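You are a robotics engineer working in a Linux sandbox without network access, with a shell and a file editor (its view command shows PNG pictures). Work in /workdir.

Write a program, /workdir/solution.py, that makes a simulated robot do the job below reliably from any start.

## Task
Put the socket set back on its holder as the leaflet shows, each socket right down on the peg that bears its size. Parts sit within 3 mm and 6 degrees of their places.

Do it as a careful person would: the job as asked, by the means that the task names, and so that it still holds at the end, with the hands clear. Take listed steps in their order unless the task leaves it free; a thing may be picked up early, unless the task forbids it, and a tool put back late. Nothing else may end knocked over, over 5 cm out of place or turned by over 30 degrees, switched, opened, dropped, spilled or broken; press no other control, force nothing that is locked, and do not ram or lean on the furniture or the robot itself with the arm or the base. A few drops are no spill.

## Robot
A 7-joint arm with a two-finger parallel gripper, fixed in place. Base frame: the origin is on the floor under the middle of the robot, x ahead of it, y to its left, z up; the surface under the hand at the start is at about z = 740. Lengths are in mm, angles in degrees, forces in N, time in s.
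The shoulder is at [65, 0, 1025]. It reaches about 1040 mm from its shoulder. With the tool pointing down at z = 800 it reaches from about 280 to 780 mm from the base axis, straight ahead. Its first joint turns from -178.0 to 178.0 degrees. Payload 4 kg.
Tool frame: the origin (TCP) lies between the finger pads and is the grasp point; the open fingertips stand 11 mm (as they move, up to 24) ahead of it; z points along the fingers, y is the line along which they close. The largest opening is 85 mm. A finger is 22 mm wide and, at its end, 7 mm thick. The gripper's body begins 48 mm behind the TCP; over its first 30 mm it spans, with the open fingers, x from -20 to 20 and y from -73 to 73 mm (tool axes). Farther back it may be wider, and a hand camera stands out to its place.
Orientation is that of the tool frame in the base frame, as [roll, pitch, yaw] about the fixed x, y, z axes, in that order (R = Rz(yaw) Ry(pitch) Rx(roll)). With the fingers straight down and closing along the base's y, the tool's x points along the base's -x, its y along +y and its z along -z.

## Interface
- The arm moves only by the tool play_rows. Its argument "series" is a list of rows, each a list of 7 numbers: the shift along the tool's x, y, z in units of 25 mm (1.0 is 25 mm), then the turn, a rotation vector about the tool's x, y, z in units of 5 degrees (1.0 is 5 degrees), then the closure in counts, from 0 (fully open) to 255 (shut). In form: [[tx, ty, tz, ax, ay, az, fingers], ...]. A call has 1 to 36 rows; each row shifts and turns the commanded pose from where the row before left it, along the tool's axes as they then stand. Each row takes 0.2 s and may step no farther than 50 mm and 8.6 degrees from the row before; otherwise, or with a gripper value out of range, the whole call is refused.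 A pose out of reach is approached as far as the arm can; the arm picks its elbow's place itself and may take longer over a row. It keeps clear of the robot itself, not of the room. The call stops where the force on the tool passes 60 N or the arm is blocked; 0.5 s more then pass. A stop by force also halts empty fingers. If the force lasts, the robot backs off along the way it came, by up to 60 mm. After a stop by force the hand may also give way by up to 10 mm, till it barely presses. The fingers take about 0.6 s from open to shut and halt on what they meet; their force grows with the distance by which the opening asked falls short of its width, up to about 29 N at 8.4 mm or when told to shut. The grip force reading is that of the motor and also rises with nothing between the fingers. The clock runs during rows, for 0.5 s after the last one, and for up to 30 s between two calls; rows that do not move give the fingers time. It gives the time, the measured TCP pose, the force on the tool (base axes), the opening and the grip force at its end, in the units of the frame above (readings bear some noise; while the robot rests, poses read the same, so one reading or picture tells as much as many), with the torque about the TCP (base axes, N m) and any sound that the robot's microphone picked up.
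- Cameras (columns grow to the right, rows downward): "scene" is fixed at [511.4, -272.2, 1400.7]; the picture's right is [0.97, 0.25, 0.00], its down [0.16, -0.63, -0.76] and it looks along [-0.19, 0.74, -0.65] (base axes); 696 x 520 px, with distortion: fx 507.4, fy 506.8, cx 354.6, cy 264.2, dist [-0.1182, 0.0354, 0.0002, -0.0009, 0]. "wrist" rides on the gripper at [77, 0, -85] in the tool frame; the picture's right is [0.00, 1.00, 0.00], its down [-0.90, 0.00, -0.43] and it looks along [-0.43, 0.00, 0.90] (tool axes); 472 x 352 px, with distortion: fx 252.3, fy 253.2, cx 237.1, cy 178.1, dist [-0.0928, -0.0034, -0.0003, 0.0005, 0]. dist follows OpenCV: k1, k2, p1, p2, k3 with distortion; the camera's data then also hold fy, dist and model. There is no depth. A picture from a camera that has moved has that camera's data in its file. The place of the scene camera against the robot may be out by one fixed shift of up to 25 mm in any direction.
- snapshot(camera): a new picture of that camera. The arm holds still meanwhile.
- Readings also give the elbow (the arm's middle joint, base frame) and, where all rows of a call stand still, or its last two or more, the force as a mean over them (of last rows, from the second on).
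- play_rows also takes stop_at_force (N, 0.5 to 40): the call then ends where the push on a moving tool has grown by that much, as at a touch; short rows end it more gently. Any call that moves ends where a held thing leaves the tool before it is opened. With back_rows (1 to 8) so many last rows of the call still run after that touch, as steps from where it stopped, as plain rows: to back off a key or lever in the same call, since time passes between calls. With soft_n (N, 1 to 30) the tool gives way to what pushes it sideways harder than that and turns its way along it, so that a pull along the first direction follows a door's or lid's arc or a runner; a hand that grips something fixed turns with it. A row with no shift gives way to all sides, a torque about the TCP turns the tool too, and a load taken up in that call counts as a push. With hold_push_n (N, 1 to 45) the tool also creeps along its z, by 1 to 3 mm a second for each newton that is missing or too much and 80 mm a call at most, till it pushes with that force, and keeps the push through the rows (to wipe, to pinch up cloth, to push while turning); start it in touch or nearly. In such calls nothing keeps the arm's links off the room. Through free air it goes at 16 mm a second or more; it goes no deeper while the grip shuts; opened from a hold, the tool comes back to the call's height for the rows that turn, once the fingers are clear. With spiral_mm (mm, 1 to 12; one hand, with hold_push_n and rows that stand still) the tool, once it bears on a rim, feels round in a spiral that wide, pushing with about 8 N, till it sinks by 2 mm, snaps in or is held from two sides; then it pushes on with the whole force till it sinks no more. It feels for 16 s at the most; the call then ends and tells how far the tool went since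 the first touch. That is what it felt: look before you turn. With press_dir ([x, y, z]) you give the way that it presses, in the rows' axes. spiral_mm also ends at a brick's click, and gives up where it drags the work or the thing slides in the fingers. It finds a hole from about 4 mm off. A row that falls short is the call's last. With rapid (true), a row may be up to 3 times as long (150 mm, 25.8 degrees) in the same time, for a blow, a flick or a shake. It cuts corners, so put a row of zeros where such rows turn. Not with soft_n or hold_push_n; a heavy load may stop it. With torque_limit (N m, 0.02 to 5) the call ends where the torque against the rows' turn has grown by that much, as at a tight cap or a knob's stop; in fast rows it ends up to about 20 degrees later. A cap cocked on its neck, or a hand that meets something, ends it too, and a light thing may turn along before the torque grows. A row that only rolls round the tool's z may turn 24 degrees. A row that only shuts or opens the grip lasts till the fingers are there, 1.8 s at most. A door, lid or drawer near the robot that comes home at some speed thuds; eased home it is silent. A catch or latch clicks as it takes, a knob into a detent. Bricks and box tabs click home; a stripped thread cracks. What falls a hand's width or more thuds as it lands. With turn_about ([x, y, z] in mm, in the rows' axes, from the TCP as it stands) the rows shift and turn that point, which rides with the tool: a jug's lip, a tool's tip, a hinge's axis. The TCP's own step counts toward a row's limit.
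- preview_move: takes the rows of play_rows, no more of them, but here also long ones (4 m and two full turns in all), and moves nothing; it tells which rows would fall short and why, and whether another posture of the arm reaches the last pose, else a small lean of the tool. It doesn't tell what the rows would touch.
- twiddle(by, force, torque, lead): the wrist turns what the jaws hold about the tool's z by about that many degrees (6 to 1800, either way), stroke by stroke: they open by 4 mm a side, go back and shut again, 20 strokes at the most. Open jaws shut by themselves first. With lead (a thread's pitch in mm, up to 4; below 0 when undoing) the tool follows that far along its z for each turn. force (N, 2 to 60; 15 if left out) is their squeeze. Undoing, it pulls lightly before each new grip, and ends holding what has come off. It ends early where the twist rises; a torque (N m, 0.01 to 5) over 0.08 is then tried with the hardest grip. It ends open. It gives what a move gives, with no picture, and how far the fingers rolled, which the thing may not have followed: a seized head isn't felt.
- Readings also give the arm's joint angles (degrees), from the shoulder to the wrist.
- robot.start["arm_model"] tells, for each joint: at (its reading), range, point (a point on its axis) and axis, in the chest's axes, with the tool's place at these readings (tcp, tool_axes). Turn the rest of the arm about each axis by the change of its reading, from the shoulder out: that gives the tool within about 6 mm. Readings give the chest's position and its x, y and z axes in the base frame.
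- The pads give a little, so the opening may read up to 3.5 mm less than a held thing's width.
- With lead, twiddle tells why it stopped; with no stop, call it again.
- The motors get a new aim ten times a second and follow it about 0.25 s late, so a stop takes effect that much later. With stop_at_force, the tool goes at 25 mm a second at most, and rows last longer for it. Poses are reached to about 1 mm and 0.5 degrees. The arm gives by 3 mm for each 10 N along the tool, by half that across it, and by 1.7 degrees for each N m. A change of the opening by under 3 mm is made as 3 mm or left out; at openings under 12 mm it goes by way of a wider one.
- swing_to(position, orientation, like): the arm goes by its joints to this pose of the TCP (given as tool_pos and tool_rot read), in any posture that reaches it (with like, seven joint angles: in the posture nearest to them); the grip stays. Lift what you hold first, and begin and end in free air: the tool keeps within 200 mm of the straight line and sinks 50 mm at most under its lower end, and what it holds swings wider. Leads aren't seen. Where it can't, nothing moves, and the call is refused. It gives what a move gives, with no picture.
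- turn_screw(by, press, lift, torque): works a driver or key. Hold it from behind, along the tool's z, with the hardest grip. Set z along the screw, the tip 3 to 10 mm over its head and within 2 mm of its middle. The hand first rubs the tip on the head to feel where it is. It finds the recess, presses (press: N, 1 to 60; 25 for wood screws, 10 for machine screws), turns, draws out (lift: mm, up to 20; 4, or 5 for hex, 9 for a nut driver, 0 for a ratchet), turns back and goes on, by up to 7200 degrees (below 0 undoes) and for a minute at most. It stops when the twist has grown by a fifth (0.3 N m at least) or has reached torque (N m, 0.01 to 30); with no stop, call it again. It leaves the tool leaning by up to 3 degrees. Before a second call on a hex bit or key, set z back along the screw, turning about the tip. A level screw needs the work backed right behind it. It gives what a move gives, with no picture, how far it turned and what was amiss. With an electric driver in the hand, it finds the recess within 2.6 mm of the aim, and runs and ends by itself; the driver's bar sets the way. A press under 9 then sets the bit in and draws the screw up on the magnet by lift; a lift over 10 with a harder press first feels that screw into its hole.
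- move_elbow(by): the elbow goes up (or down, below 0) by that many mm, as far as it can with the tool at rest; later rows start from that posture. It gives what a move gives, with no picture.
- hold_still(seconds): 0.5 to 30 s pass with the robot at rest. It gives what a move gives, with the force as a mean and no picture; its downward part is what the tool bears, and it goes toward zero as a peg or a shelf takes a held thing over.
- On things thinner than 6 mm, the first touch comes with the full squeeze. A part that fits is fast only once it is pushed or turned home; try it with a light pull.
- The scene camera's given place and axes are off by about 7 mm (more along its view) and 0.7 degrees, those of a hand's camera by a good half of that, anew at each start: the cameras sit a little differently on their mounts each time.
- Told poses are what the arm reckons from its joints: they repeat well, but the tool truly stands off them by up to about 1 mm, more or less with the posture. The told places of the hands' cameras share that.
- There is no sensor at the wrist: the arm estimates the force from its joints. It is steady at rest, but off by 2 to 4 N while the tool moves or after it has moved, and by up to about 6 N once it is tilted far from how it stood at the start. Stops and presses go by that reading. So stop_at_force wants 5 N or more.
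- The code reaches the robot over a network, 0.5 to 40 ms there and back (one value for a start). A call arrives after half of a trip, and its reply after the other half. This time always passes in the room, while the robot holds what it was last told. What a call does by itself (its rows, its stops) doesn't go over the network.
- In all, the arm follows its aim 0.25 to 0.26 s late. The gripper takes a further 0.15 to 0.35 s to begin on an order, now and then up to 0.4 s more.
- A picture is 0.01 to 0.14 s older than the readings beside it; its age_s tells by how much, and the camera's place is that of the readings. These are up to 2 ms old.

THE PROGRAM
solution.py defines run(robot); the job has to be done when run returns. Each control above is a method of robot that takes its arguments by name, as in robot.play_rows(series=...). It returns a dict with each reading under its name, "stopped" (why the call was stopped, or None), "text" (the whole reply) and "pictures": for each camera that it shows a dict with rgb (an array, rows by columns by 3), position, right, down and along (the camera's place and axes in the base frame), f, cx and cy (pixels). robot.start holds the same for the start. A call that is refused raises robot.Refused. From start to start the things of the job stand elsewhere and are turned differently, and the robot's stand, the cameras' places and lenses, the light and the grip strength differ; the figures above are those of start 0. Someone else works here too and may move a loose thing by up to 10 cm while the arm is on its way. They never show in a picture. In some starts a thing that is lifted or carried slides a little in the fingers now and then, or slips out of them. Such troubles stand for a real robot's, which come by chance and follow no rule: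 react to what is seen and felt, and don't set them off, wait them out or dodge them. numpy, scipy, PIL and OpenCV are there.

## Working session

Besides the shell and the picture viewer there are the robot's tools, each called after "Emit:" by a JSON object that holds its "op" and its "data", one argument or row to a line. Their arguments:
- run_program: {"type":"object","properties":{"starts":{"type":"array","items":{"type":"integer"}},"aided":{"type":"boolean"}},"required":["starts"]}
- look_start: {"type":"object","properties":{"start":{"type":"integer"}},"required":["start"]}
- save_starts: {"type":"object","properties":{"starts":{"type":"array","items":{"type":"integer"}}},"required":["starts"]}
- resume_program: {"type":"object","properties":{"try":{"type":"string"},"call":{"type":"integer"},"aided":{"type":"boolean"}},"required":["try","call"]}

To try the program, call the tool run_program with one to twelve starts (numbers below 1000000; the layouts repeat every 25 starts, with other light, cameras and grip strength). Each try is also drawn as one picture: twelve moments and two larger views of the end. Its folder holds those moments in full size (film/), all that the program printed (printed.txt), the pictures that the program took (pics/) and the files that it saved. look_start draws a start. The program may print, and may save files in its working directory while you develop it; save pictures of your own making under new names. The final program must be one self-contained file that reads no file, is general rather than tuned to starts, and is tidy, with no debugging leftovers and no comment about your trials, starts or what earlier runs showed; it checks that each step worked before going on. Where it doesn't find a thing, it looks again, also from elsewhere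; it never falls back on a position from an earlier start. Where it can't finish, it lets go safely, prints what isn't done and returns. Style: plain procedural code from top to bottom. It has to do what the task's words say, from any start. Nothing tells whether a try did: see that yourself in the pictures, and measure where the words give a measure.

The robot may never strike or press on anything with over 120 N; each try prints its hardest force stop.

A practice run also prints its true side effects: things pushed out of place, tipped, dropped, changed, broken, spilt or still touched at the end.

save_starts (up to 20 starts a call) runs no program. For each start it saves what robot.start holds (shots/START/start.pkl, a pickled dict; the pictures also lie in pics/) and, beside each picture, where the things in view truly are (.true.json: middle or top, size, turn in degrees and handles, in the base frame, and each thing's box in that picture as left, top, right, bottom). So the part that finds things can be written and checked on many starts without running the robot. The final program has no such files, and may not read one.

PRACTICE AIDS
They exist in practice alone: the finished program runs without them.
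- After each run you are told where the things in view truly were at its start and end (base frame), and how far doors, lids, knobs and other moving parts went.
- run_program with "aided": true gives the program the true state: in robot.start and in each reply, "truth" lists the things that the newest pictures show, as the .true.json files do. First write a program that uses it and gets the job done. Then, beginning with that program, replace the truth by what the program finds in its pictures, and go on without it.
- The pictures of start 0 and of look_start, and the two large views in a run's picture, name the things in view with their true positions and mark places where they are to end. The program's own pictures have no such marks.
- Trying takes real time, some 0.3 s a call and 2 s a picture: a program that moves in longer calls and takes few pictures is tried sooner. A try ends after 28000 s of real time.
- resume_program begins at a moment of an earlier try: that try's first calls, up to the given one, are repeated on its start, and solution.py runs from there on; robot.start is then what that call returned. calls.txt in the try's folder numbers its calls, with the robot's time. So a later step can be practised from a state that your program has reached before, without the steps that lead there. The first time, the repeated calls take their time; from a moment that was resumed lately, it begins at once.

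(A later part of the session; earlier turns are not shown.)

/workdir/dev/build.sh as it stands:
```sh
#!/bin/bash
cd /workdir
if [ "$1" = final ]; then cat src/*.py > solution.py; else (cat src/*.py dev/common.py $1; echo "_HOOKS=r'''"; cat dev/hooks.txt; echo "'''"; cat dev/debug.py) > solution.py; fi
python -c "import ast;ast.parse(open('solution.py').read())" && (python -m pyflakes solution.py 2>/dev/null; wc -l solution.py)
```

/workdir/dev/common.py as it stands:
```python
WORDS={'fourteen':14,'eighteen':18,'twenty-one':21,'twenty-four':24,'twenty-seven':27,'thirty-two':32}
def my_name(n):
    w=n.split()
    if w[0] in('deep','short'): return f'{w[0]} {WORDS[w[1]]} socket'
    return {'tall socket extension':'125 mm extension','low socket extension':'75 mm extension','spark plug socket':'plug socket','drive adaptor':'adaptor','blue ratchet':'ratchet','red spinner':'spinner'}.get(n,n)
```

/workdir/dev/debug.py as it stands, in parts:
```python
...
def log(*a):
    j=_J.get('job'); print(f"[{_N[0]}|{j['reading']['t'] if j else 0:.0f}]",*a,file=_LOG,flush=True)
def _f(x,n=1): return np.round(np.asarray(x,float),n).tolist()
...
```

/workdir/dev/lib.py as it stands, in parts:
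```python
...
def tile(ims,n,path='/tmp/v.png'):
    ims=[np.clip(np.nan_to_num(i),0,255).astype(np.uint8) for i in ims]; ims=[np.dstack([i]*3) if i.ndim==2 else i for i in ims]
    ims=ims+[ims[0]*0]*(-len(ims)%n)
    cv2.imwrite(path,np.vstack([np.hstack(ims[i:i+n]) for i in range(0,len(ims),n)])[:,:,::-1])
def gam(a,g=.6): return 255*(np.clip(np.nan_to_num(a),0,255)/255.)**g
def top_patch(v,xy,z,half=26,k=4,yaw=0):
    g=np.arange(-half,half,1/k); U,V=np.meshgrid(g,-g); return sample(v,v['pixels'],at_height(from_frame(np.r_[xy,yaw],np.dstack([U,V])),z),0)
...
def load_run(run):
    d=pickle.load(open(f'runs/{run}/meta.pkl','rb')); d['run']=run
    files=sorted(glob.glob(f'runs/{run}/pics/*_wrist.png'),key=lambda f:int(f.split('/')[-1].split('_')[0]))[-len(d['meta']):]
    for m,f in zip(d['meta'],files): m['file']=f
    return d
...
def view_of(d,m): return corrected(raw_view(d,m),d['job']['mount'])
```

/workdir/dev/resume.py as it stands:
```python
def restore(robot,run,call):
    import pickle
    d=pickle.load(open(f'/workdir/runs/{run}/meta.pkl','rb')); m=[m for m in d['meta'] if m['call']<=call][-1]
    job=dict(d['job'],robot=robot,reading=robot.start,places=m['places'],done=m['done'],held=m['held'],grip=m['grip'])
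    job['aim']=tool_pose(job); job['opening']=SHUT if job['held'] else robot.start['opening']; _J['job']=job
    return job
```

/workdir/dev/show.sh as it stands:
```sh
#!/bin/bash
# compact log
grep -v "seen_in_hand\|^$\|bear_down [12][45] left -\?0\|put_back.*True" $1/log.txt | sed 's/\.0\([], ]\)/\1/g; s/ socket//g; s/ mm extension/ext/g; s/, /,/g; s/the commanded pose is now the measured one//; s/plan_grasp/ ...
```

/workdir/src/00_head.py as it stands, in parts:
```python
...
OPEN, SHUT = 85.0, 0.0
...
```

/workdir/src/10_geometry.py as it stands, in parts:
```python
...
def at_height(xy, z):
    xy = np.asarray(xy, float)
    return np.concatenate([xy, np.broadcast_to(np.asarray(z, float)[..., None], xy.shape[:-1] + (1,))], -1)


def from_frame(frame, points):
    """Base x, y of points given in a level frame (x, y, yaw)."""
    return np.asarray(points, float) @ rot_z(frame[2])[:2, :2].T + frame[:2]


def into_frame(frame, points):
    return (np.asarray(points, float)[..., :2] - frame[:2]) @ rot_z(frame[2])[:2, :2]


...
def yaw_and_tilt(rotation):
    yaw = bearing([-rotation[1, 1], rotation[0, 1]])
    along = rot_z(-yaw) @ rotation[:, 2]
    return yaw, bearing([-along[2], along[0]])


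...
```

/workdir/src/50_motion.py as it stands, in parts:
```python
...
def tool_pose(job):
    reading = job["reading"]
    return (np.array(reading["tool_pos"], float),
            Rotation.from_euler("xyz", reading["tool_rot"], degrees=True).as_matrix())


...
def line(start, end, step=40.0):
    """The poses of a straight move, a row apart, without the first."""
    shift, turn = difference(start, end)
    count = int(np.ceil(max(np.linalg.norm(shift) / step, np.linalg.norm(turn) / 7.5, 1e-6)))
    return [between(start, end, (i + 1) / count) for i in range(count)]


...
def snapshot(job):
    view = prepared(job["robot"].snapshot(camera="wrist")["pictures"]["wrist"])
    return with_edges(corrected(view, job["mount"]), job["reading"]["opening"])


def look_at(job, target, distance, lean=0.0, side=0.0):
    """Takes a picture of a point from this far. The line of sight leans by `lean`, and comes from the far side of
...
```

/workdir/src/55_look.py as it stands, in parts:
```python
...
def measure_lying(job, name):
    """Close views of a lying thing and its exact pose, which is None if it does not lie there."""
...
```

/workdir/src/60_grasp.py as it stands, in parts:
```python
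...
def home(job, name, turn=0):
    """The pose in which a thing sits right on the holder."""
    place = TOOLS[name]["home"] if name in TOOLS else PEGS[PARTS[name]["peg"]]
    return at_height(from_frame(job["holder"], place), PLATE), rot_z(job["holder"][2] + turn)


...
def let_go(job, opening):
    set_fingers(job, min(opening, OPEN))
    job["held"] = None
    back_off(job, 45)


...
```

```bash
cd /workdir && dev/show.sh runs/022_start8 | grep -v "take True\|push_home.*True\|plan home tilt\|axis 0/90" | cut -c1-170 | head -70; echo ------; dev/show.sh runs/022_start1 | grep -v "take True\|push_home.*True\|plan home tilt\|axis 0/90" | cut -c1-170 | head -90
```

```text
[64|117] survey True holder [275.75,629.81,-45.04] mount [0.04,0.55,0.98,-0.23,0.37,0] missing []
[426|560] bear_down 15 left -1.7 xy [-0.2,0.1] tilt 0 held
[650|836] bear_down 15 left 1.5 xy [0.1,0.4] tilt -0 held
[743|936]   CALL swing_to 0 the held thing left the tool;  [1.1,1.2,-0.4] at [375,299,837] open 0 []
[743|937] swing SWING False like [60,44,0,81,0,55,37] q [44,32,1,106,-0,42,65]
[743|937] travel TRAVEL FAILED goal [60,46,0,82,0,52,37] q [44,32,1,106,-0,42,65]
[804|1028] take_stock done
[889|1146]   CALL swing_to 0 the held thing left the tool;  [1.9,0.1,0.9] at [287,683,893] open 0 ['heard: thud']
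[889|1148] swing SWING False like [65,51,1,56,-2,66,7] q [72,60,-2,36,5,76,-21]
[889|1148] travel TRAVEL FAILED goal [51,41,0,94,-12,38,55] q [72,60,-2,36,5,76,-21]
[945|1224]   FIND short 24 NONE true ([203,1069,757],91,90)
[945|1224] take_stock done
[991|1298]   FIND short 24 NONE true ([203,1069,757],91,90)
[991|1298] take_stock done
[1037|1372]   FIND short 24 NONE true ([203,1069,757],91,90)
[1037|1372] take_stock done
[1082|1442]   FIND short 24 NONE true ([203,1069,757],91,90)
[1082|1442] take_stock done
[1128|1516]   FIND short 24 NONE true ([203,1069,757],91,90)
[1128|1516] take_stock done
[1128|1516] put_back short 24 False
[1247|1662] measure_lying ratchet off home [28.3,-93.2] z 740 yaw 2.9
[1247|1662] measure ratchet 3 views [235,353,752] axis -42/0 
[1266|1692] bear_down 8 left 5.5 xy [0.6,0] tilt 0 held
[1276|1706] bear_down 5 left 0.3 xy [-0.1,-0.2] tilt 0 held
[1278|1709] set_down lie q [29,37,1,102,-0,41,-29]
[1290|1735] measure_lying ratchet off home [270.6,-34.7] z 740 yaw -134.9
[1290|1735] measure ratchet 3 views [448,222,752] axis -180/0 
[1309|1765] bear_down 8 left 5.7 xy [0.8,-0.3] tilt -0 held
[1319|1779] bear_down 5 left 0 xy [-0.3,-0.2] tilt -0 held
[1321|1781] set_down lie q [29,37,0,102,-0,41,-29]
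[1333|1808] measure_lying ratchet off home [270.5,-33.7] z 740 yaw -134.9
[1333|1808] measure ratchet 3 views [448,223,752] axis -180/0 
[1352|1836] bear_down 8 left 6.4 xy [0.8,0.4] tilt 0 held
[1361|1849] bear_down 5 left 0.8 xy [0,0.5] tilt 0 held
[1363|1852] set_down lie q [28,38,0,100,-0,42,-28]
[1375|1878] measure_lying ratchet off home [270.7,-33.9] z 740 yaw -134.9
[1375|1878] measure ratchet 3 views [449,223,752] axis -180/0 
[1393|1906] bear_down 8 left 6.5 xy [1.3,-0.4] tilt 0 held
[1402|1920] bear_down 5 left 0.5 xy [0.2,-0] tilt -0 held
[1404|1922] set_down lie q [28,39,1,98,-0,43,-27]
[1416|1949] measure_lying ratchet off home [270.4,-34.1] z 740 yaw -134.8
[1416|1949] measure ratchet 3 views [448,223,752] axis -180/0 
[1442|1996] bear_down 8 left 5.8 xy [0.4,-0.4] tilt -0 held
[1452|2009] bear_down 5 left 0.2 xy [-0.1,-0.1] tilt -0 held
[1454|2012] set_down lie q [29,35,-1,106,1,39,-31]
[1467|2039] measure_lying ratchet off home [270.8,-33.9] z 740 yaw 44.9
[1467|2039] measure ratchet 3 views [449,223,752] axis -0/0 
[1486|2066] bear_down 8 left 6 xy [0.6,-0.4] tilt -0 held
[1496|2079] bear_down 5 left 0.4 xy [0.2,0.1] tilt 0 held
[1498|2082] set_down lie q [30,35,-0,106,0,39,-31]
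[1511|2109] measure_lying ratchet off home [270.7,-33.7] z 740 yaw 44.7
[1511|2109] measure ratchet 3 views [449,223,752] axis -0/0 
[1530|2136] bear_down 8 left 6.1 xy [0.5,-0.2] tilt 0 held
[1541|2150] bear_down 5 left 0.2 xy [0,-0.2] tilt 0 held
[1543|2152] set_down lie q [31,34,-0,109,0,37,-32]
[1556|2181] measure_lying ratchet off home [271.3,-33.9] z 740 yaw 44.5
[1556|2181] measure ratchet 3 views [449,223,752] axis -0/0 
[1567|2202]   CALL play_rows 4 stopped in row 4: the held thing left the tool;  [2.2,-0.8,-0.9] at [437,223,830] open 0 []
[1567|2203] travel TRAVEL FAILED goal [65,41,-0,95,0,45,70] q [30,33,-1,106,1,41,148]
[1628|2298]   FIND short 24 NONE true ([203,1069,757],91,90)
[1628|2298]   FIND ratchet [446,223,752] axis -1/0 true None
[1628|2298] take_stock done
[1641|2334] measure_lying ratchet off home [270.6,-34.7] z 740 yaw 44.0
[1641|2334] measure ratchet 3 views [448,223,752] axis -1/0 
[1660|2361] bear_down 8 left 6.8 xy [0.2,-0.6] tilt -0 held
[1670|2374] bear_down 5 left 0.4 xy [-0.3,-0.5] tilt -0 held
[1672|2376] set_down lie q [32,33,-0,110,0,37,-33]
[1685|2404] measure_lying ratchet off home [270.6,-34.4] z 740 yaw 44.6
[1685|2404] measure ratchet 3 views [448,223,752] axis -0/0 
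------
[2|10] swing SWING True like [26,-1,0,102,0,55,0] q [9,-1,-16,101,-0,55,1]
[63|106] survey True holder [274.18,631.25,-44.85] mount [3.03,0.09,-0.96,0.22,0.15,-0.17] missing []
[84|160]   CALL swing_to 0 the held thing left the tool;  [-7.1,5.6,-2.6] at [411,495,940] open 0 ['heard: thud,thud']
[84|161] swing SWING False like [68,53,0,43,-0,84,-23] q [54,46,0,57,-1,77,-30]
[84|161] travel TRAVEL FAILED goal [68,58,0,53,-0,69,-23] q [54,46,0,57,-1,77,-30]
[141|243]   FIND 75ext [473,546,751] axis -162/-6 true ([473,545,751],-75,93)
[141|243] take_stock done
[165|297] measure 75ext 4 views [473,546,751] axis -162/-6 err [0.1,-0.6,-0.4] yaw -3 tilt 93
[168|301] plan stand tilt -35 q [85,62,27,81] width 23 open 33 gap 4.0
[185|338] bear_down 5 left -0.1 xy [-0.2,-0.1] tilt 61 held
[187|340] set_down stand q [-4,64,-1,76,-49,85,146]
[478|682]   CALL swing_to 0 the held thing left the tool;  [1.6,-0.9,-1.1] at [176,650,964] open 0 ['heard: thud']
[478|684] swing SWING False like [75,53,1,38,-1,89,-18] q [80,55,-1,33,1,92,-35]
[478|684] travel TRAVEL FAILED goal [54,51,0,66,-0,63,51] q [80,55,-1,33,1,92,-35]
[535|761]   FIND deep 24 [151,720,757] axis 124/0 true ([153,718,757],-146,90)
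[535|761] take_stock done
[562|821] measure deep 24 4 views [152,719,757] axis 126/0 err [1.1,-0.9,0] yaw -2 tilt 90
[564|824] plan stand NONE
[564|824] plan lie tilt 5 q [30,-4,73,45] width 34 open 48 gap 7.0
[579|848] bear_down 5 left 0.3 xy [-0,0.1] tilt 5 held
[581|850] set_down lie q [84,62,-3,46,-2,70,62]
[607|901] measure deep 24 4 views [96,678,757] axis 149/0 err [0.5,0.1,0] yaw -2 tilt 90
[610|905] plan stand NONE
[610|905] plan lie tilt 0 q [44,-0,69,61] width 34 open 48 gap 7.9
[625|929] bear_down 5 left -0 xy [0,0.6] tilt 0 held
[627|932] set_down lie q [86,64,-2,40,2,75,59]
[653|980] measure deep 24 4 views [99,683,757] axis 149/-0 err [0.7,-0.4,0] yaw -2 tilt 90
[656|984] plan stand NONE
[656|984] plan lie tilt 0 q [39,0,72,61] width 34 open 48 gap 7.9
[671|1008] bear_down 5 left -0.1 xy [0.2,-0.3] tilt 0 held
[673|1011] set_down lie q [87,66,-2,38,1,76,58]
[699|1059] measure deep 24 4 views [94,674,757] axis 148/0 err [0.2,-0.5,0] yaw -2 tilt 90
[702|1065] plan stand NONE
[702|1065] plan lie tilt 0 q [43,1,70,59] width 34 open 48 gap 7.9
[718|1093] bear_down 5 left 0.1 xy [-0.1,-1.4] tilt -0 held
[720|1096] set_down lie q [87,66,-3,38,3,76,58]
[745|1142] measure deep 24 4 views [97,679,757] axis 149/0 err [1,-0.1,0] yaw -2 tilt 90
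[748|1146] plan stand NONE
[748|1146] plan lie tilt 0 q [43,-0,70,-119] width 34 open 48 gap 7.9
[767|1186] bear_down 5 left -0 xy [0.4,-0] tilt 0 held
[769|1188] set_down lie q [85,64,-3,43,2,74,60]
[793|1229] measure deep 24 4 views [98,680,757] axis -32/0 err [1,0.4,0] yaw -1 tilt 90
[798|1239] plan stand tilt 42 q [70,-55,53,117] width 34 open 46 gap 5.6
[817|1280] bear_down 5 left -1.1 xy [0.1,0] tilt -48 held
[819|1283] set_down stand q [92,56,-32,91,84,74,42]
[967|1470]   CALL play_rows 4 stopped in row 4: the held thing left the tool;  [0.2,-0.5,-1.1] at [309,196,882] open 0 []
[967|1471] travel TRAVEL FAILED goal [45,50,-0,69,0,62,-60] q [39,15,1,124,-1,40,-72]
[1001|1536] swing SWING False like [88,13,-5,110,-14,34,32] q [85,25,-2,92,2,37,-1]
[1001|1536] travel TRAVEL FAILED goal [88,13,-5,110,-14,34,32] q [85,25,-2,92,2,37,-1]
[1038|1600] take_stock done
[1189|1802] bear_down 15 left 1.1 xy [0.6,1.1] tilt 20 held
[1241|1862] bear_down 15 left 1.1 xy [0.1,-0.2] tilt 0 held
[1516|2184] bear_down 15 left 1.1 xy [0,-0.1] tilt 5 held
[1541|2211] measure_lying ratchet off home [54.5,-82.8] z 740 yaw 1.3
[1541|2211] measure ratchet 3 views [261,343,752] axis -44/0 
[1543|2214] plan home NONE
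[1543|2214] plan lie tilt 0 q [116,-0,27,77] width 14 open 19 gap 1.3
[1561|2252] bear_down 5 left 0.1 xy [-0.2,-0.2] tilt 0 held
[1563|2255] set_down lie q [30,36,0,104,-0,40,-30]
[1575|2281] measure_lying ratchet off home [270.2,-34.1] z 740 yaw -134.9
[1575|2281] measure ratchet 3 views [448,225,752] axis -180/0 
[1594|2309] bear_down 8 left 6 xy [0.6,-0.2] tilt 0 held
[1603|2322] bear_down 5 left 0.1 xy [-0.2,0] tilt 0 held
[1605|2325] set_down lie q [30,37,0,102,-0,41,-29]
[1617|2352] measure_lying ratchet off home [270.4,-33.4] z 740 yaw -134.8
[1617|2352] measure ratchet 3 views [448,226,752] axis -180/0 
[1636|2380] bear_down 8 left 6.8 xy [-0.2,-0.6] tilt -0 held
[1646|2394] bear_down 5 left -0.2 xy [-0.1,-0.2] tilt -0 held
[1648|2396] set_down lie q [29,38,0,100,-0,42,-28]
[1660|2423] measure_lying ratchet off home [270.2,-33.1] z 740 yaw -134.6
[1660|2423] measure ratchet 3 views [448,226,752] axis -179/0 
[1679|2451] bear_down 8 left 7.2 xy [0.8,-0.7] tilt 0 held
[1689|2465] bear_down 5 left 0.3 xy [-0.6,0.1] tilt 0 held
[1691|2468] set_down lie q [28,39,0,98,-0,43,-28]
[1703|2494] measure_lying ratchet off home [269.4,-33.4] z 740 yaw -134.8
[1703|2494] measure ratchet 3 views [448,226,752] axis -180/0 
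[1729|2542] bear_down 8 left 5.8 xy [0.8,-0.7] tilt -0 held
[1739|2554] bear_down 5 left 0.2 xy [-0.1,-0.4] tilt -0 held
[1741|2557] set_down lie q [31,35,-0,106,0,39,-31]
[1754|2584] measure_lying ratchet off home [270.1,-33.3] z 740 yaw 45.0
[1754|2584] measure ratchet 3 views [448,226,752] axis 0/0 
[1773|2611] bear_down 8 left 6.1 xy [0.6,-0.4] tilt -0 held
[1783|2623] bear_down 5 left 0.2 xy [-0.2,-0.4] tilt -0 held
[1785|2626] set_down lie q [30,35,-1,106,0,39,-31]
[1798|2653] measure_lying ratchet off home [270.4,-34.1] z 740 yaw 45.0
[1798|2653] measure ratchet 3 views [448,225,752] axis 0/0 
[1817|2680] bear_down 8 left 6.2 xy [0.2,-1] tilt -0 held
[1828|2694] bear_down 5 left 0.2 xy [-0.1,-0.7] tilt 0 held
[1830|2696] set_down lie q [31,34,-1,108,0,38,-32]
[1843|2724] measure_lying ratchet off home [271.3,-32.9] z 740 yaw 45.1
```

```bash
cd /workdir && for s in 6 4 0; do echo "--- $s"; dev/show.sh runs/022_start$s | grep -v "take True\|push_home.*True\|plan home tilt\|axis 0/90" | cut -c1-170 | head -60; done
```

```text
--- 6
[60|103] survey True holder [347.01,630.25,-45.05] mount [0.22,1.88,-3.64,-0.07,-0.21,-0.01] missing []
[95|174] bear_down 15 left 1.3 xy [0.1,-0.3] tilt 10 held
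[248|350]   CALL play_rows 6 stopped in row 6: the held thing left the tool;  [0.2,0.9,0.9] at [118,501,887] open 0 []
[248|351] travel TRAVEL FAILED goal [57,59,0,48,-0,73,56] q [84,35,0,88,-0,56,22]
[256|361] swing SWING False like [88,19,-10,117,10,20,-10] q [78,5,-1,136,0,14,-0]
[256|361] travel TRAVEL FAILED goal [88,19,-10,117,10,20,-10] q [78,5,-1,136,0,14,-0]
[306|435] take_stock done
[329|474]   CALL swing_to 0 the held thing left the tool;  [0.1,0.4,-0.8] at [256,555,900] open 0 ['heard: thud']
[329|476] swing SWING False like [65,49,-1,58,1,73,-34] q [69,45,-2,66,2,69,-7]
[329|476] travel TRAVEL FAILED goal [57,59,0,48,0,73,-79] q [69,45,-2,66,2,69,-7]
[390|563]   FIND deep 18 [152,655,753] axis -45/0 true ([151,655,753],-136,90)
[390|563] take_stock done
[412|613] measure deep 18 4 views [152,655,753] axis 134/0 err [-1.4,0.4,0] yaw 0 tilt 90
[417|622] plan stand NONE
[417|622] plan lie tilt 0 q [50,-0,66,51] width 26 open 36 gap 5.4
[435|656] bear_down 5 left -0.2 xy [0.3,0.5] tilt 0 held
[437|658] set_down lie q [83,49,-0,74,0,56,-59]
[459|700] measure deep 18 4 views [129,575,753] axis 24/-0 err [0.1,-0.4,0] yaw 0 tilt 90
[464|711] plan stand tilt 35 q [34,-24,96,138] width 26 open 36 gap 4.9
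[473|737]   CALL play_rows 6 stopped in row 5: the held thing left the tool;  [1.3,0.6,-0.2] at [150,585,851] open 0 []
[473|738] travel TRAVEL FAILED goal [63,60,-0,83,-70,60,-44] q [68,70,-4,32,-21,102,133]
[530|816]   FIND deep 18 [158,590,753] axis 21/0 true ([158,589,753],111,90)
[530|816] take_stock done
[530|816] set_down stand q [33,4,3,122,28,40,-66]
[552|864] measure deep 18 4 views [158,589,753] axis 21/0 err [0.3,-0.1,0] yaw 0 tilt 90
[557|875] plan stand tilt 35 q [24,-25,101,135] width 26 open 36 gap 1.3
[575|916] bear_down 5 left 0.2 xy [0.3,0.1] tilt -55 held
[577|918] set_down stand q [92,57,-32,95,88,82,34]
[784|1170] bear_down 5 left 7.7 xy [0.7,0.7] tilt 0 held
[791|1179] bear_down 5 left 7.8 xy [-0.4,0] tilt -0 held
[792|1179]   CALL play_rows 7 stopped in row 2: the force on the tool changed by as much as was asked; the commanded pose now lies on the row's line,a
[843|1258] take_stock done
[843|1258] set_down stand q [-10,5,-1,121,-28,40,66]
[868|1290]   CALL play_rows 8 stopped in row 8: the held thing left the tool;  [-0.3,0.2,2.6] at [258,653,955] open 0 ['heard: thud']
[868|1293] travel TRAVEL FAILED goal [45,57,0,53,-0,70,60] q [73,61,-2,22,1,97,16]
[930|1388]   FIND deep 27 [9,650,759] axis 81/0 true ([10,649,759],-10,90)
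[930|1388] take_stock done
[953|1439] measure deep 27 4 views [10,649,759] axis -101/0 err [0.2,-0.3,0] yaw 1 tilt 90
[958|1448] plan stand tilt -20 q [83,38,31,133] width 38 open 48 gap 6.1
[976|1488] bear_down 5 left 0.7 xy [0.8,0.8] tilt 70 held
[978|1491] set_down stand q [56,68,-4,81,-77,70,146]
[1021|1550] bear_down 15 left 1.2 xy [-0.5,-0.1] tilt -0 held
[1413|2013] bear_down 15 left 1.6 xy [-0.7,0.7] tilt 10 held
[1553|2182] measure_lying ratchet off home [42.2,-93.6] z 740 yaw -3.1
[1553|2182] measure ratchet 3 views [316,343,752] axis -48/0 
[1572|2212] bear_down 8 left 5.2 xy [0.4,-0.2] tilt -0 held
[1584|2227] bear_down 5 left 0.1 xy [-0.1,0] tilt -0 held
[1586|2229] set_down lie q [23,39,0,97,-1,44,-28]
[1598|2255] measure_lying ratchet off home [271.2,-79.1] z 740 yaw -140.6
[1598|2255] measure ratchet 3 views [488,191,752] axis 174/0 
[1620|2284] bear_down 8 left 0.1 xy [-0.3,-0.1] tilt 0 held
[1631|2299] measure_lying ratchet off home [-0.8,0.9] z 752 yaw -0.2
[1631|2299] measure ratchet 3 views [352,440,764] axis -45/0 
[1643|2319] measure_lying spinner off home [10.4,-135.6] z 740 yaw -2.9
[1643|2319] measure spinner 3 views [200,341,752] axis -48/0 
[1665|2349] bear_down 8 left -0.1 xy [0.4,-0.1] tilt 0 held
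[1676|2364] measure_lying spinner off home [-0.3,1.7] z 752 yaw 1.4
[1676|2364] measure spinner 3 views [289,445,764] axis -44/0 
[1691|2377] check_holder not done []
--- 4
[59|94] survey True holder [381.75,594.64,-45.05] mount [1.65,4.69,-4.96,0,0.15,0.2] missing []
[494|620]   CALL play_rows 3 stopped in row 2: the held thing left the tool;  [-0.6,0.8,-0.2] at [590,384,842] open 28.4 []
[750|922] bear_down 15 left 1.5 xy [0.7,-0.2] tilt 0 held
[945|1157] measure_lying ratchet off home [-26.1,-99.4] z 740 yaw 0.6
[945|1157] measure ratchet 3 views [298,352,752] axis -44/0 
[966|1188] bear_down 8 left 0.2 xy [-0.2,0] tilt 0 held
[977|1203] measure_lying ratchet off home [-0.6,0.8] z 752 yaw 0.7
[977|1203] measure ratchet 3 views [387,404,764] axis -44/0 
[989|1223] measure_lying spinner off home [63.7,-128.7] z 740 yaw -178.2
[989|1223] measure spinner 3 views [277,272,752] axis 137/0 
[1017|1274] bear_down 8 left -0.1 xy [0.4,0.6] tilt -0 held
[1028|1289] measure_lying spinner off home [1.3,-0.6] z 752 yaw -1.4
[1028|1289] measure spinner 3 views [324,407,764] axis -46/0 
[1043|1304] check_holder not done []
--- 0
[64|110] survey True holder [310.92,594.46,-45.04] mount [1.91,1.17,0.77,-0.19,0.01,-0.03] missing []
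[242|344] swing SWING False like [86,38,0,91,-0,51,-13] q [88,12,3,116,-2,27,2]
[242|344] travel TRAVEL FAILED goal [86,38,0,91,-0,51,-13] q [88,12,3,116,-2,27,2]
[243|346] take False opening 40.8 q [88,7,3,107,-1,41,1]
[254|364] swing SWING False like [86,12,-0,115,-0,27,0] q [81,30,-0,114,-7,27,25]
[254|364] travel TRAVEL FAILED goal [86,12,-0,115,-0,27,0] q [81,30,-0,114,-7,27,25]
[330|448] bear_down 15 left -1.4 xy [-0.4,-0.2] tilt -0 held
[660|851] bear_down 5 left 0 xy [0.3,0.1] tilt 0 held
[662|854] set_down stand q [84,47,-0,76,0,56,-60]
[867|1086] bear_down 15 left -1 xy [0.5,0.3] tilt 5 held
[946|1171] swing SWING False like [88,14,-8,117,5,25,-5] q [87,34,-5,111,2,30,16]
[946|1171] travel TRAVEL FAILED goal [88,14,-8,117,5,25,-5] q [87,34,-5,111,2,30,16]
[981|1205]   CALL play_rows 2 stopped in row 2: the held thing left the tool;  [0.2,-0.5,0.3] at [474,338,813] open 28.5 []
[981|1206] bear_down 24 left -2.1 xy [0.3,0] tilt 0 tips
[983|1207] push_home short 32 False err [0.3,0.5,0] yaw 0 tilt 0
[1024|1262] measure_lying ratchet off home [-17.6,-82.9] z 740 yaw 179.2
[1024|1262] measure ratchet 3 views [245,357,752] axis 134/0 
[1046|1302] bear_down 8 left 5.3 xy [0.7,-0.3] tilt 0 held
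[1058|1317] bear_down 5 left 0 xy [-0.1,0.1] tilt 0 held
[1060|1320] set_down lie q [86,42,-2,90,2,48,-2]
[1070|1336] measure_lying ratchet off home [-254.1,-78.4] z 740 yaw 133.1
[1070|1336] measure ratchet 3 views [81,528,752] axis 88/0 
[1071|1338] swing SWING False like [88,17,0,113,-0,24,0] q [87,32,-3,95,5,40,-35]
[1071|1338] travel TRAVEL FAILED goal [88,17,0,113,-0,24,0] q [87,32,-3,95,5,40,-35]
[1089|1362] bear_down 8 left 5.4 xy [0.3,-0.5] tilt -0 held
[1100|1377] bear_down 5 left -0.1 xy [-0,-0.4] tilt -0 held
[1102|1379] set_down lie q [87,42,-2,90,2,48,-2]
[1112|1395] measure_lying ratchet off home [-253.9,-79] z 740 yaw 132.7
[1112|1395] measure ratchet 3 views [81,527,752] axis 88/0 
[1113|1398] swing SWING False like [88,17,0,113,-0,24,0] q [87,31,-3,96,5,40,-34]
[1113|1398] travel TRAVEL FAILED goal [88,17,0,113,-0,24,0] q [87,31,-3,96,5,40,-34]
[1131|1422] bear_down 8 left 5.9 xy [0.8,-0.5] tilt -0 held
[1141|1436] bear_down 5 left 0.5 xy [-0.7,-0.2] tilt -0 held
[1143|1438] set_down lie q [87,41,-1,93,1,46,-0]
[1153|1454] measure_lying ratchet off home [-254.2,-79.5] z 740 yaw 133.0
[1153|1454] measure ratchet 3 views [80,527,752] axis 88/0 
[1154|1456] swing SWING False like [88,17,-0,113,0,24,0] q [87,32,-4,95,6,40,-35]
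[1154|1456] travel TRAVEL FAILED goal [88,17,-0,113,0,24,0] q [87,32,-4,95,6,40,-35]
[1174|1481] bear_down 8 left 0 xy [0.2,0.2] tilt -0 held
[1188|1506] measure_lying ratchet off home [-0.8,1] z 752 yaw 0.0
[1188|1506] measure ratchet 3 views [316,404,764] axis -45/0 
[1200|1527] measure_lying spinner off home [115.3,-98.9] z 740 yaw 177.6
[1200|1527] measure spinner 3 views [264,257,752] axis 133/0 
[1229|1578] bear_down 8 left 0 xy [-0.2,-0.2] tilt -0 held
[1242|1600] measure_lying spinner off home [2.2,1.9] z 752 yaw 1.0
[1242|1600] measure spinner 3 views [255,408,764] axis -44/0 
[1263|1628] bear_down 8 left -0.2 xy [0.7,0.3] tilt -0 held
[1276|1650] measure_lying spinner off home [0.9,1.6] z 752 yaw 1.1
[1276|1650] measure spinner 3 views [254,409,764] axis -44/0 
[1291|1664] check_holder not done []
```

```bash
cd /workdir && sed -n '1030,1052p' runs/022_start0/calls.txt | cut -c1-200; cat dev/resume.py; cat dev/lib.py | head -60
```

```text
1030 1279.8 s swing_to
1031 1279.8 s snapshot
1032 1282.3 s play_rows
1033 1283.4 s play_rows
1034 1284.9 s play_rows
1035 1287.8 s swing_to
1036 1290.8 s swing_to
1037 1293.7 s swing_to
1038 1296.5 s swing_to
1039 1297.4 s play_rows
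1040 1298.1 s play_rows
1041 1298.8 s play_rows
1042 1299.5 s play_rows
1043 1300.2 s play_rows
1044 1300.9 s play_rows
1045 1301.6 s play_rows
1046 1302.3 s play_rows
1047 1303.8 s play_rows
1048 1306.2 s swing_to
1049 1308.6 s swing_to
1050 1311.0 s swing_to
1051 1312.3 s play_rows
1052 1313.2 s play_rows

def restore(robot,run,call):
    import pickle
    d=pickle.load(open(f'/workdir/runs/{run}/meta.pkl','rb')); m=[m for m in d['meta'] if m['call']<=call][-1]
    job=dict(d['job'],robot=robot,reading=robot.start,places=m['places'],done=m['done'],held=m['held'],grip=m['grip'])
    job['aim']=tool_pose(job); job['opening']=SHUT if job['held'] else robot.start['opening']; _J['job']=job
    return job
import sys,time,pickle,json,glob
for f in sorted(glob.glob('src/*.py')): exec(compile(open(f).read(),f,'exec'))
exec(open('dev/common.py').read())
np.set_printoptions(suppress=True,linewidth=200,precision=2)
def unraw(v): return dict(v,pixels=v['rgb'].astype(np.float32))
SETS=['009_start21','010_start22']+[f'011_start{i}' for i in (0,2,5,11,12,15,24,13)]
def data(run):
    d=pickle.load(open(f'cache/{run}.pkl','rb'))
    d['views']=[unraw(v) for v in d['views']]; d['close']={k:[unraw(v) for v in x] for k,x in d['close'].items()}; return d
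def uncorrected(v,mount):
    axes=Rotation.from_rotvec(mount[3:],degrees=True).as_matrix().T@v['axes']
    return dict(v,axes=axes,position=v['position']-mount[:3]@axes)
def tile(ims,n,path='/tmp/v.png'):
    ims=[np.clip(np.nan_to_num(i),0,255).astype(np.uint8) for i in ims]; ims=[np.dstack([i]*3) if i.ndim==2 else i for i in ims]
    ims=ims+[ims[0]*0]*(-len(ims)%n)
    cv2.imwrite(path,np.vstack([np.hstack(ims[i:i+n]) for i in range(0,len(ims),n)])[:,:,::-1])
def gam(a,g=.6): return 255*(np.clip(np.nan_to_num(a),0,255)/255.)**g
def top_patch(v,xy,z,half=26,k=4,yaw=0):
    g=np.arange(-half,half,1/k); U,V=np.meshgrid(g,-g); return sample(v,v['pixels'],at_height(from_frame(np.r_[xy,yaw],np.dstack([U,V])),z),0)
NEW=[1,3,4,6,7,8,9,10,14,16,17,18]
def data2(s,run='012'):
    d=pickle.load(open(f'runs/{run}_start{s}/data.pkl','rb'))
    d['views']=[unraw(v) for v in d['views']]; d['close']={k:[unraw(v) for v in x] for k,x in d['close'].items()}; return d
def load_run(run):
    d=pickle.load(open(f'runs/{run}/meta.pkl','rb')); d['run']=run
    files=sorted(glob.glob(f'runs/{run}/pics/*_wrist.png'),key=lambda f:int(f.split('/')[-1].split('_')[0]))[-len(d['meta']):]
    for m,f in zip(d['meta'],files): m['file']=f
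    return d
def raw_view(d,m): return with_edges(prepared(dict(m['cam'],rgb=cv2.imread(m['file'])[:,:,::-1].copy())),m['reading']['opening'])
def view_of(d,m): return corrected(raw_view(d,m),d['job']['mount'])
```

```bash
cd /workdir && cat > /tmp/e1.py <<'E'
exec(open('/workdir/dev/resume.py').read())
def run(robot):
    job=restore(robot,'022_start0',1046)
    job['held']='ratchet'; job['opening']=SHUT; job['places'].pop('ratchet',None)
    log('tool',_f(tool_pose(job)[0]),robot.start['ft_force'],robot.start['torque'],robot.start['opening'])
    log('in holder',_f(into_frame(job['holder'],tool_pose(job)[0])),yaw_and_tilt(tool_pose(job)[1]))
    snapshot(job)
    let_go(job,21)
    job['places']['ratchet']=home(job,'ratchet')
    for u in (20,140,255):
        for lean,side in((0,0),(35,90)):
            look_at(job,at_height(from_frame(job['holder'],[u,-131]),765),130,lean,side)
    v,p=measure_lying(job,'ratchet')
E
dev/build.sh /tmp/e1.py
```

```text
1810 solution.py
```

Emit:
{"op": "resume_program", "data": {
  "try": "022_start0",
  "call": 1046,
  "aided": true
}}

```text
start 0: the program ran to its end; ended at 1356 s after 35 calls; force stops 0; side effects: none; picture: runs/023_start0/film.png
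truly, at the start (base frame, mm): deep fourteen socket middle [645.0, 275.0, 773.0], turned -45.0 degrees; short fourteen socket middle [543.0, 344.0, 759.0], turned 42.0 degrees; deep eighteen socket middle [99.0, 502.0, 773.0], turned -107.0 degrees; short eighteen socket middle [549.0, 237.0, 759.0], turned 78.0 degrees; deep twenty-one socket middle [602.0, 441.0, 773.0], turned -127.0 degrees; short twenty-one socket middle [428.0, 215.0, 759.0], turned -10.0 degrees; deep twenty-four socket middle [66.0, 555.0, 773.0], turned 64.0 degrees; short twenty-four socket middle [247.0, 645.0, 759.0], turned 38.0 degrees; deep twenty-seven socket middle [187.0, 610.0, 773.0], turned 78.0 degrees; short twenty-seven socket middle [579.0, 123.0, 759.0], turned -61.0 degrees; deep thirty-two socket middle [466.0, 81.0, 773.0], turned 135.0 degrees; short thirty-two socket middle [18.0, 504.0, 759.0], turned 126.0 degrees; tall socket extension middle [144.0, 572.0, 803.0], turned -67.0 degrees; low socket extension middle [358.0, 170.0, 778.0], turned 16.0 degrees; spark plug socket middle [93.0, 700.0, 772.0], turned -151.0 degrees; drive adaptor middle [330.0, 698.0, 760.0], turned 13.0 degrees
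truly, at the end (base frame, mm): deep fourteen socket middle [362.0, 543.0, 785.0], turned 135.0 degrees; short fourteen socket middle [315.0, 497.0, 771.0], turned 45.0 degrees; deep eighteen socket middle [388.0, 517.0, 785.0], turned -134.0 degrees; short eighteen socket middle [341.0, 471.0, 771.0], turned 135.0 degrees; deep twenty-one socket middle [417.0, 489.0, 785.0], turned 138.0 degrees; short twenty-one socket middle [370.0, 442.0, 771.0], turned 134.0 degrees; deep twenty-four socket middle [448.0, 457.0, 785.0], turned -45.0 degrees; short twenty-four socket middle [401.0, 410.0, 771.0], turned 136.0 degrees; deep twenty-seven socket middle [483.0, 423.0, 785.0], turned -45.0 degrees; short twenty-seven socket middle [436.0, 376.0, 771.0], turned 47.0 degrees; deep thirty-two socket middle [520.0, 385.0, 785.0], turned -45.0 degrees; short thirty-two socket middle [474.0, 338.0, 771.0], turned 45.0 degrees; tall socket extension middle [311.0, 594.0, 815.0], turned -45.0 degrees; low socket extension middle [337.0, 568.0, 790.0], turned 45.0 degrees; spark plug socket middle [265.0, 547.0, 784.0], turned -134.0 degrees; drive adaptor middle [291.0, 521.0, 772.0], turned -46.0 degrees
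```

```bash
cd /workdir && cat runs/023_start0/log.txt; ls runs/023_start0/pics | tail -14; rm -f /tmp/v.png; python - <<'E'
exec(open('dev/lib.py').read())
d=load_run('023_start0')
ims=[gam(cv2.imread(m['file'])[:,:,::-1]) for m in d['meta'][:7]]
tile([ims[i] for i in (0,1,2,3,5,6)],3)
E
```

```text
[0|1302] tool [308.6, 411.5, 789.1] [1.1, -0.7, -2.9] [0.21, 0.13, -0.02] 13.6
[0|1302] in holder [127.8, -130.9] (np.float64(-44.900174533013804), np.float64(-0.10000030461695582))
[35|1356] measure_lying ratchet off home [-0.3, 1.5] z 752.0 yaw 0.0
1126_wrist.json
1126_wrist.png
1129_wrist.json
1129_wrist.png
1132_wrist.json
1132_wrist.png
1135_wrist.json
1135_wrist.png
1137_wrist.json
1137_wrist.png
1140_wrist.json
1140_wrist.png
1143_wrist.json
1143_wrist.png
```

View /tmp/v.png

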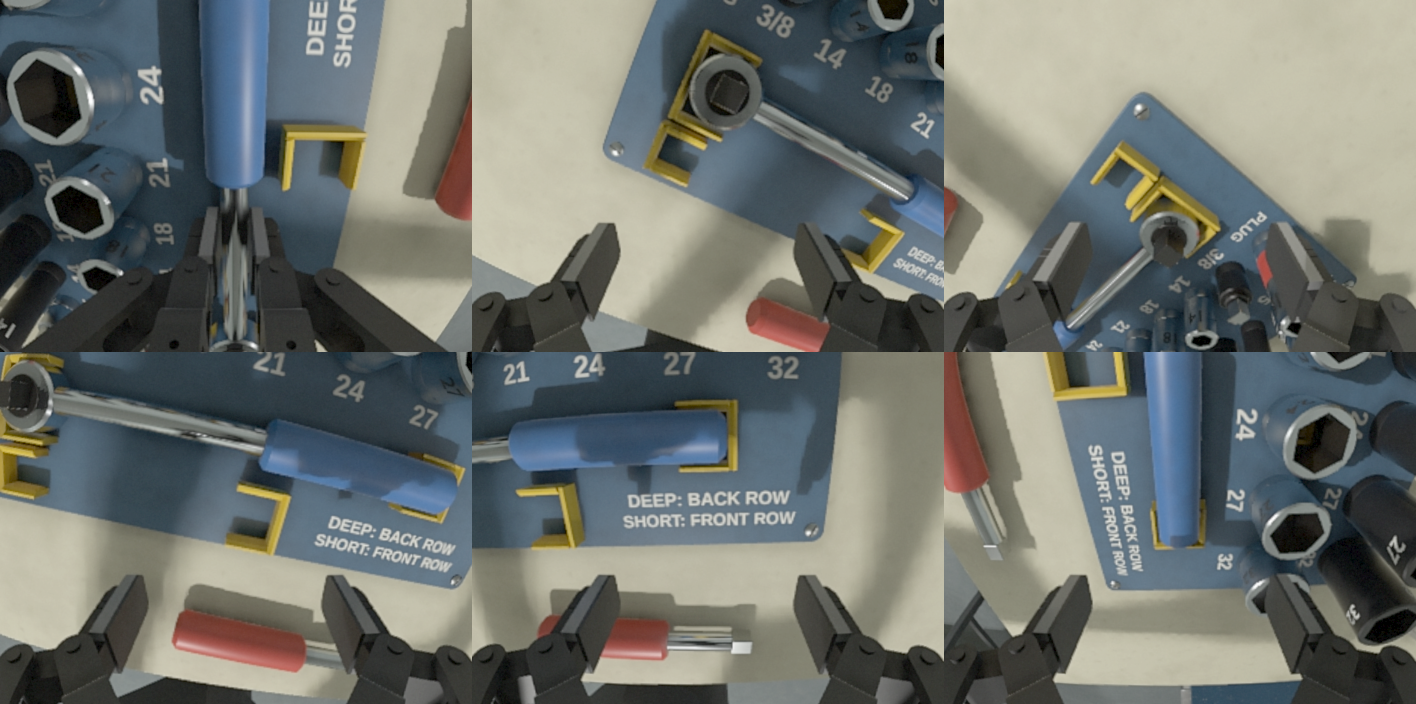

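```bash
cd /workdir && rm -f /tmp/v.png; python - <<'E'
exec(open('dev/lib.py').read())
d=load_run('023_start0'); job=d['job']; H=job['holder']
vs=[view_of(d,m) for m in d['meta']]
def patch(v,u0,v0,z,half=32,k=6):
    im=gam(top_patch(v,from_frame(H,[u0,v0]),z,half,k,H[2])).astype(np.uint8).copy()
    for t in range(-30,31,10):
        p=int((t+half)*k); cv2.line(im,(p,0),(p,8),(255,0,0),1); cv2.line(im,(0,p),(8,p),(255,0,0),1)
    c=into_frame(H,v['position']); cv2.putText(im,f"{c[0]:.0f},{c[1]:.0f},{v['position'][2]:.0f} z{z}",(12,24),0,.5,(255,255,255),1)
    return im
tile([patch(vs[1],29,-131,766),patch(vs[1],29,-131,774),patch(vs[7],29,-131,766),patch(vs[5],255,-131,766),patch(vs[6],255,-131,766),patch(vs[9],255,-131,766)],3)
E
```

```text
(no output)
```

View /tmp/v.png

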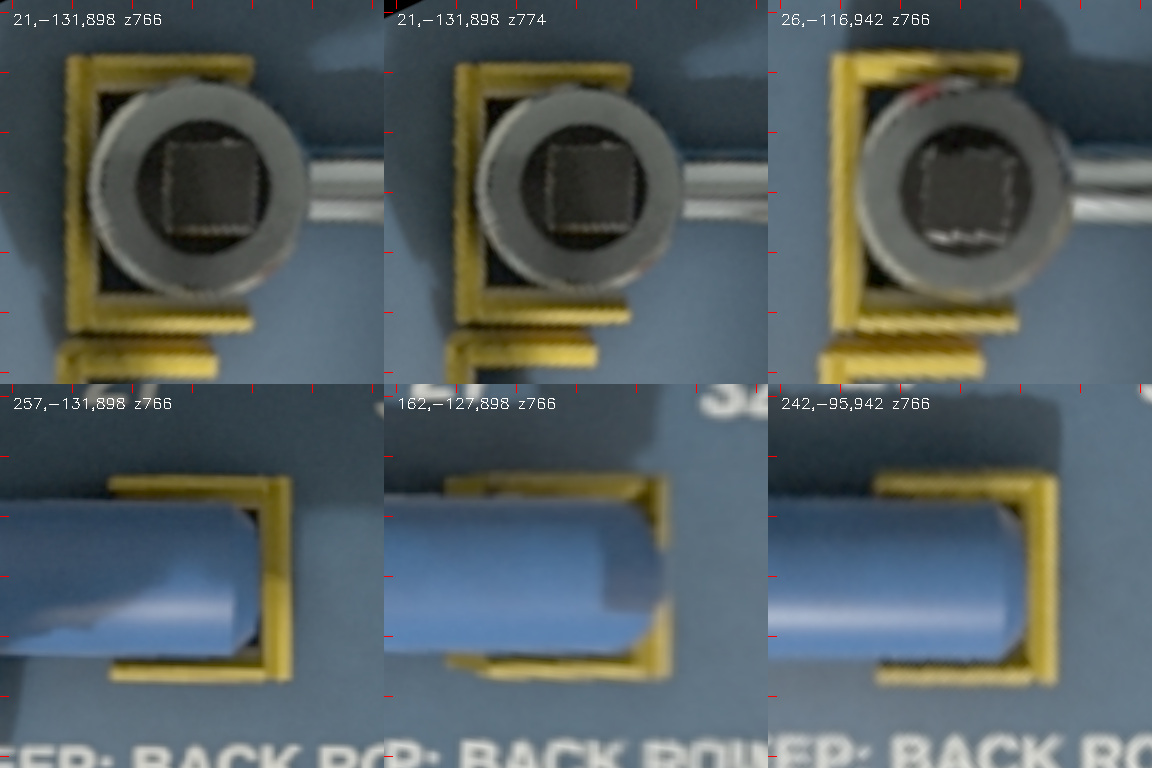

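```bash
cd /workdir && awk -F'[][|]' '$2>=600 && $2<=700' runs/022_start0/log.txt | cut -c1-160; echo; awk -F'[][|]' '$2>=745 && $2<=795' runs/022_start6/log.txt | cut -c1-160; echo; grep -h seen_in_hand runs/022_*/log.txt | awk '{print $3}' | sort -n | uniq -c | awk '{printf "%s:%s ",$2,$1}'; echo; grep -c "take_stock" runs/0*/log.txt | grep -v ":0"; grep -h "measure.*NONE" runs/0*/log.txt | head
```

```text
[607|782] bear_down 15 left 0.1 xy [0.5, 0.5] tilt 0 held
[621|793] bear_down 24 left -0.5 xy [0.4, -0.2] tilt 0 tips
[623|794] push_home plug socket True true-est [1.1, 0.5, 0.0] yaw 1 tilt 1
[623|794] put_back plug socket True
[636|811] measure short 14 socket 4 views [544.0, 344.0, 759.0] axis 0/90 true-est [-0.6, 0.1, 0.0] yaw -1 tilt 0
[638|813] plan_grasp home tilt 0 q [72.0, 0.0, 54.0, 82.0] width 22.0 open 34.0 gap 5.9
[644|830] take True opening 21.6 q [35.0, 54.0, -1.0, 72.0, 1.0, 54.0, 82.0]
[645|830] seen_in_hand -2.8 true-est [0.4, 1.1, 0.0] yaw -1 tilt 0
[649|835] seen_in_hand 0.7 true-est [-0.3, 0.2, -0.4] yaw -1 tilt 0
[660|851] bear_down 5 left 0.0 xy [0.3, 0.1] tilt 0 held
[662|854] set_down stand q [84.0, 47.0, -0.0, 76.0, 0.0, 56.0, -60.0]
[675|874] measure short 14 socket 4 views [125.0, 570.0, 759.0] axis 0/90 true-est [-0.6, -0.2, -0.0] yaw -0 tilt 0
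[677|876] plan_grasp home tilt 0 q [78.0, -0.0, 51.0, -53.0] width 22.0 open 36.0 gap 15.1
[683|886] take True opening 22.1 q [83.0, 52.0, -0.0, 78.0, 0.0, 51.0, -53.0]
[684|886] seen_in_hand -0.1 true-est [0.4, -0.2, -0.0] yaw -0 tilt 0
[690|897] seen_in_hand 0.3 true-est [0.1, -0.1, -0.5] yaw 0 tilt 0
[699|903] bear_down 15 left 0.0 xy [-0.1, 0.2] tilt 0 held

[746|1117] bear_down 24 left -0.2 xy [-1.1, 0.7] tilt 0 tips
[748|1118] push_home deep 24 socket True true-est [-0.3, 0.3, 0.0] yaw 1 tilt 0
[748|1118] put_back deep 24 socket True
[764|1143] measure deep 27 socket 4 views [258.0, 652.0, 773.0] axis 0/90 true-est [-0.9, -0.1, 0.0] yaw 1 tilt 0
[766|1145] plan_grasp home tilt 0 q [42.0, -0.0, 73.0, -25.0] width 38.0 open 52.0 gap 21.2
[771|1154] take True opening 36.7 q [73.0, 64.0, 1.0, 42.0, -1.0, 73.0, -25.0]
[772|1154] seen_in_hand -1.1 true-est [-0.9, -0.1, 0.0] yaw 0 tilt 0
[777|1161] seen_in_hand 3.1 true-est [-0.6, -0.1, -5.4] yaw 1 tilt 0
[784|1170] bear_down 5 left 7.7 xy [0.7, 0.7] tilt 0 held
[791|1179] bear_down 5 left 7.8 xy [-0.4, 0.0] tilt -0 held
[792|1179]   CALL play_rows 7 stopped in row 2: the force on the tool changed by as much as was asked; the commanded pose now lies on the row's line, as far alo

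-2.8:1 -1.1:1 -1.0:1 -0.8:2 -0.7:4 -0.6:3 -0.5:3 -0.4:6 -0.3:10 -0.1:17 -0.0:6 0.0:6 0.1:19 0.3:26 0.4:21 0.5:9 0.6:6 0.7:26 0.8:11 1.0:12 1.1:5 1.3:2 1.5:1 1.7:2 2.3:1 3.1:1 3.8:1 4.4:1 8.7:1 
runs/022_start1/log.txt:4
runs/022_start6/log.txt:5
runs/022_start7/log.txt:15
runs/022_start8/log.txt:15
[366|534] measure_part short 27 socket 2 views NONE
[85|134] measure_part 125 mm extension 2 views NONE
[99|149] measure_part 125 mm extension 2 views NONE
[113|165] measure_part 125 mm extension 2 views NONE
[127|179] measure_part 125 mm extension 2 views NONE
[141|196] measure_part deep 14 socket 2 views NONE
[155|211] measure_part deep 14 socket 2 views NONE
[169|225] measure_part deep 14 socket 2 views NONE
[184|241] measure_part deep 14 socket 2 views NONE
[198|258] measure_part deep 18 socket 2 views NONE
```

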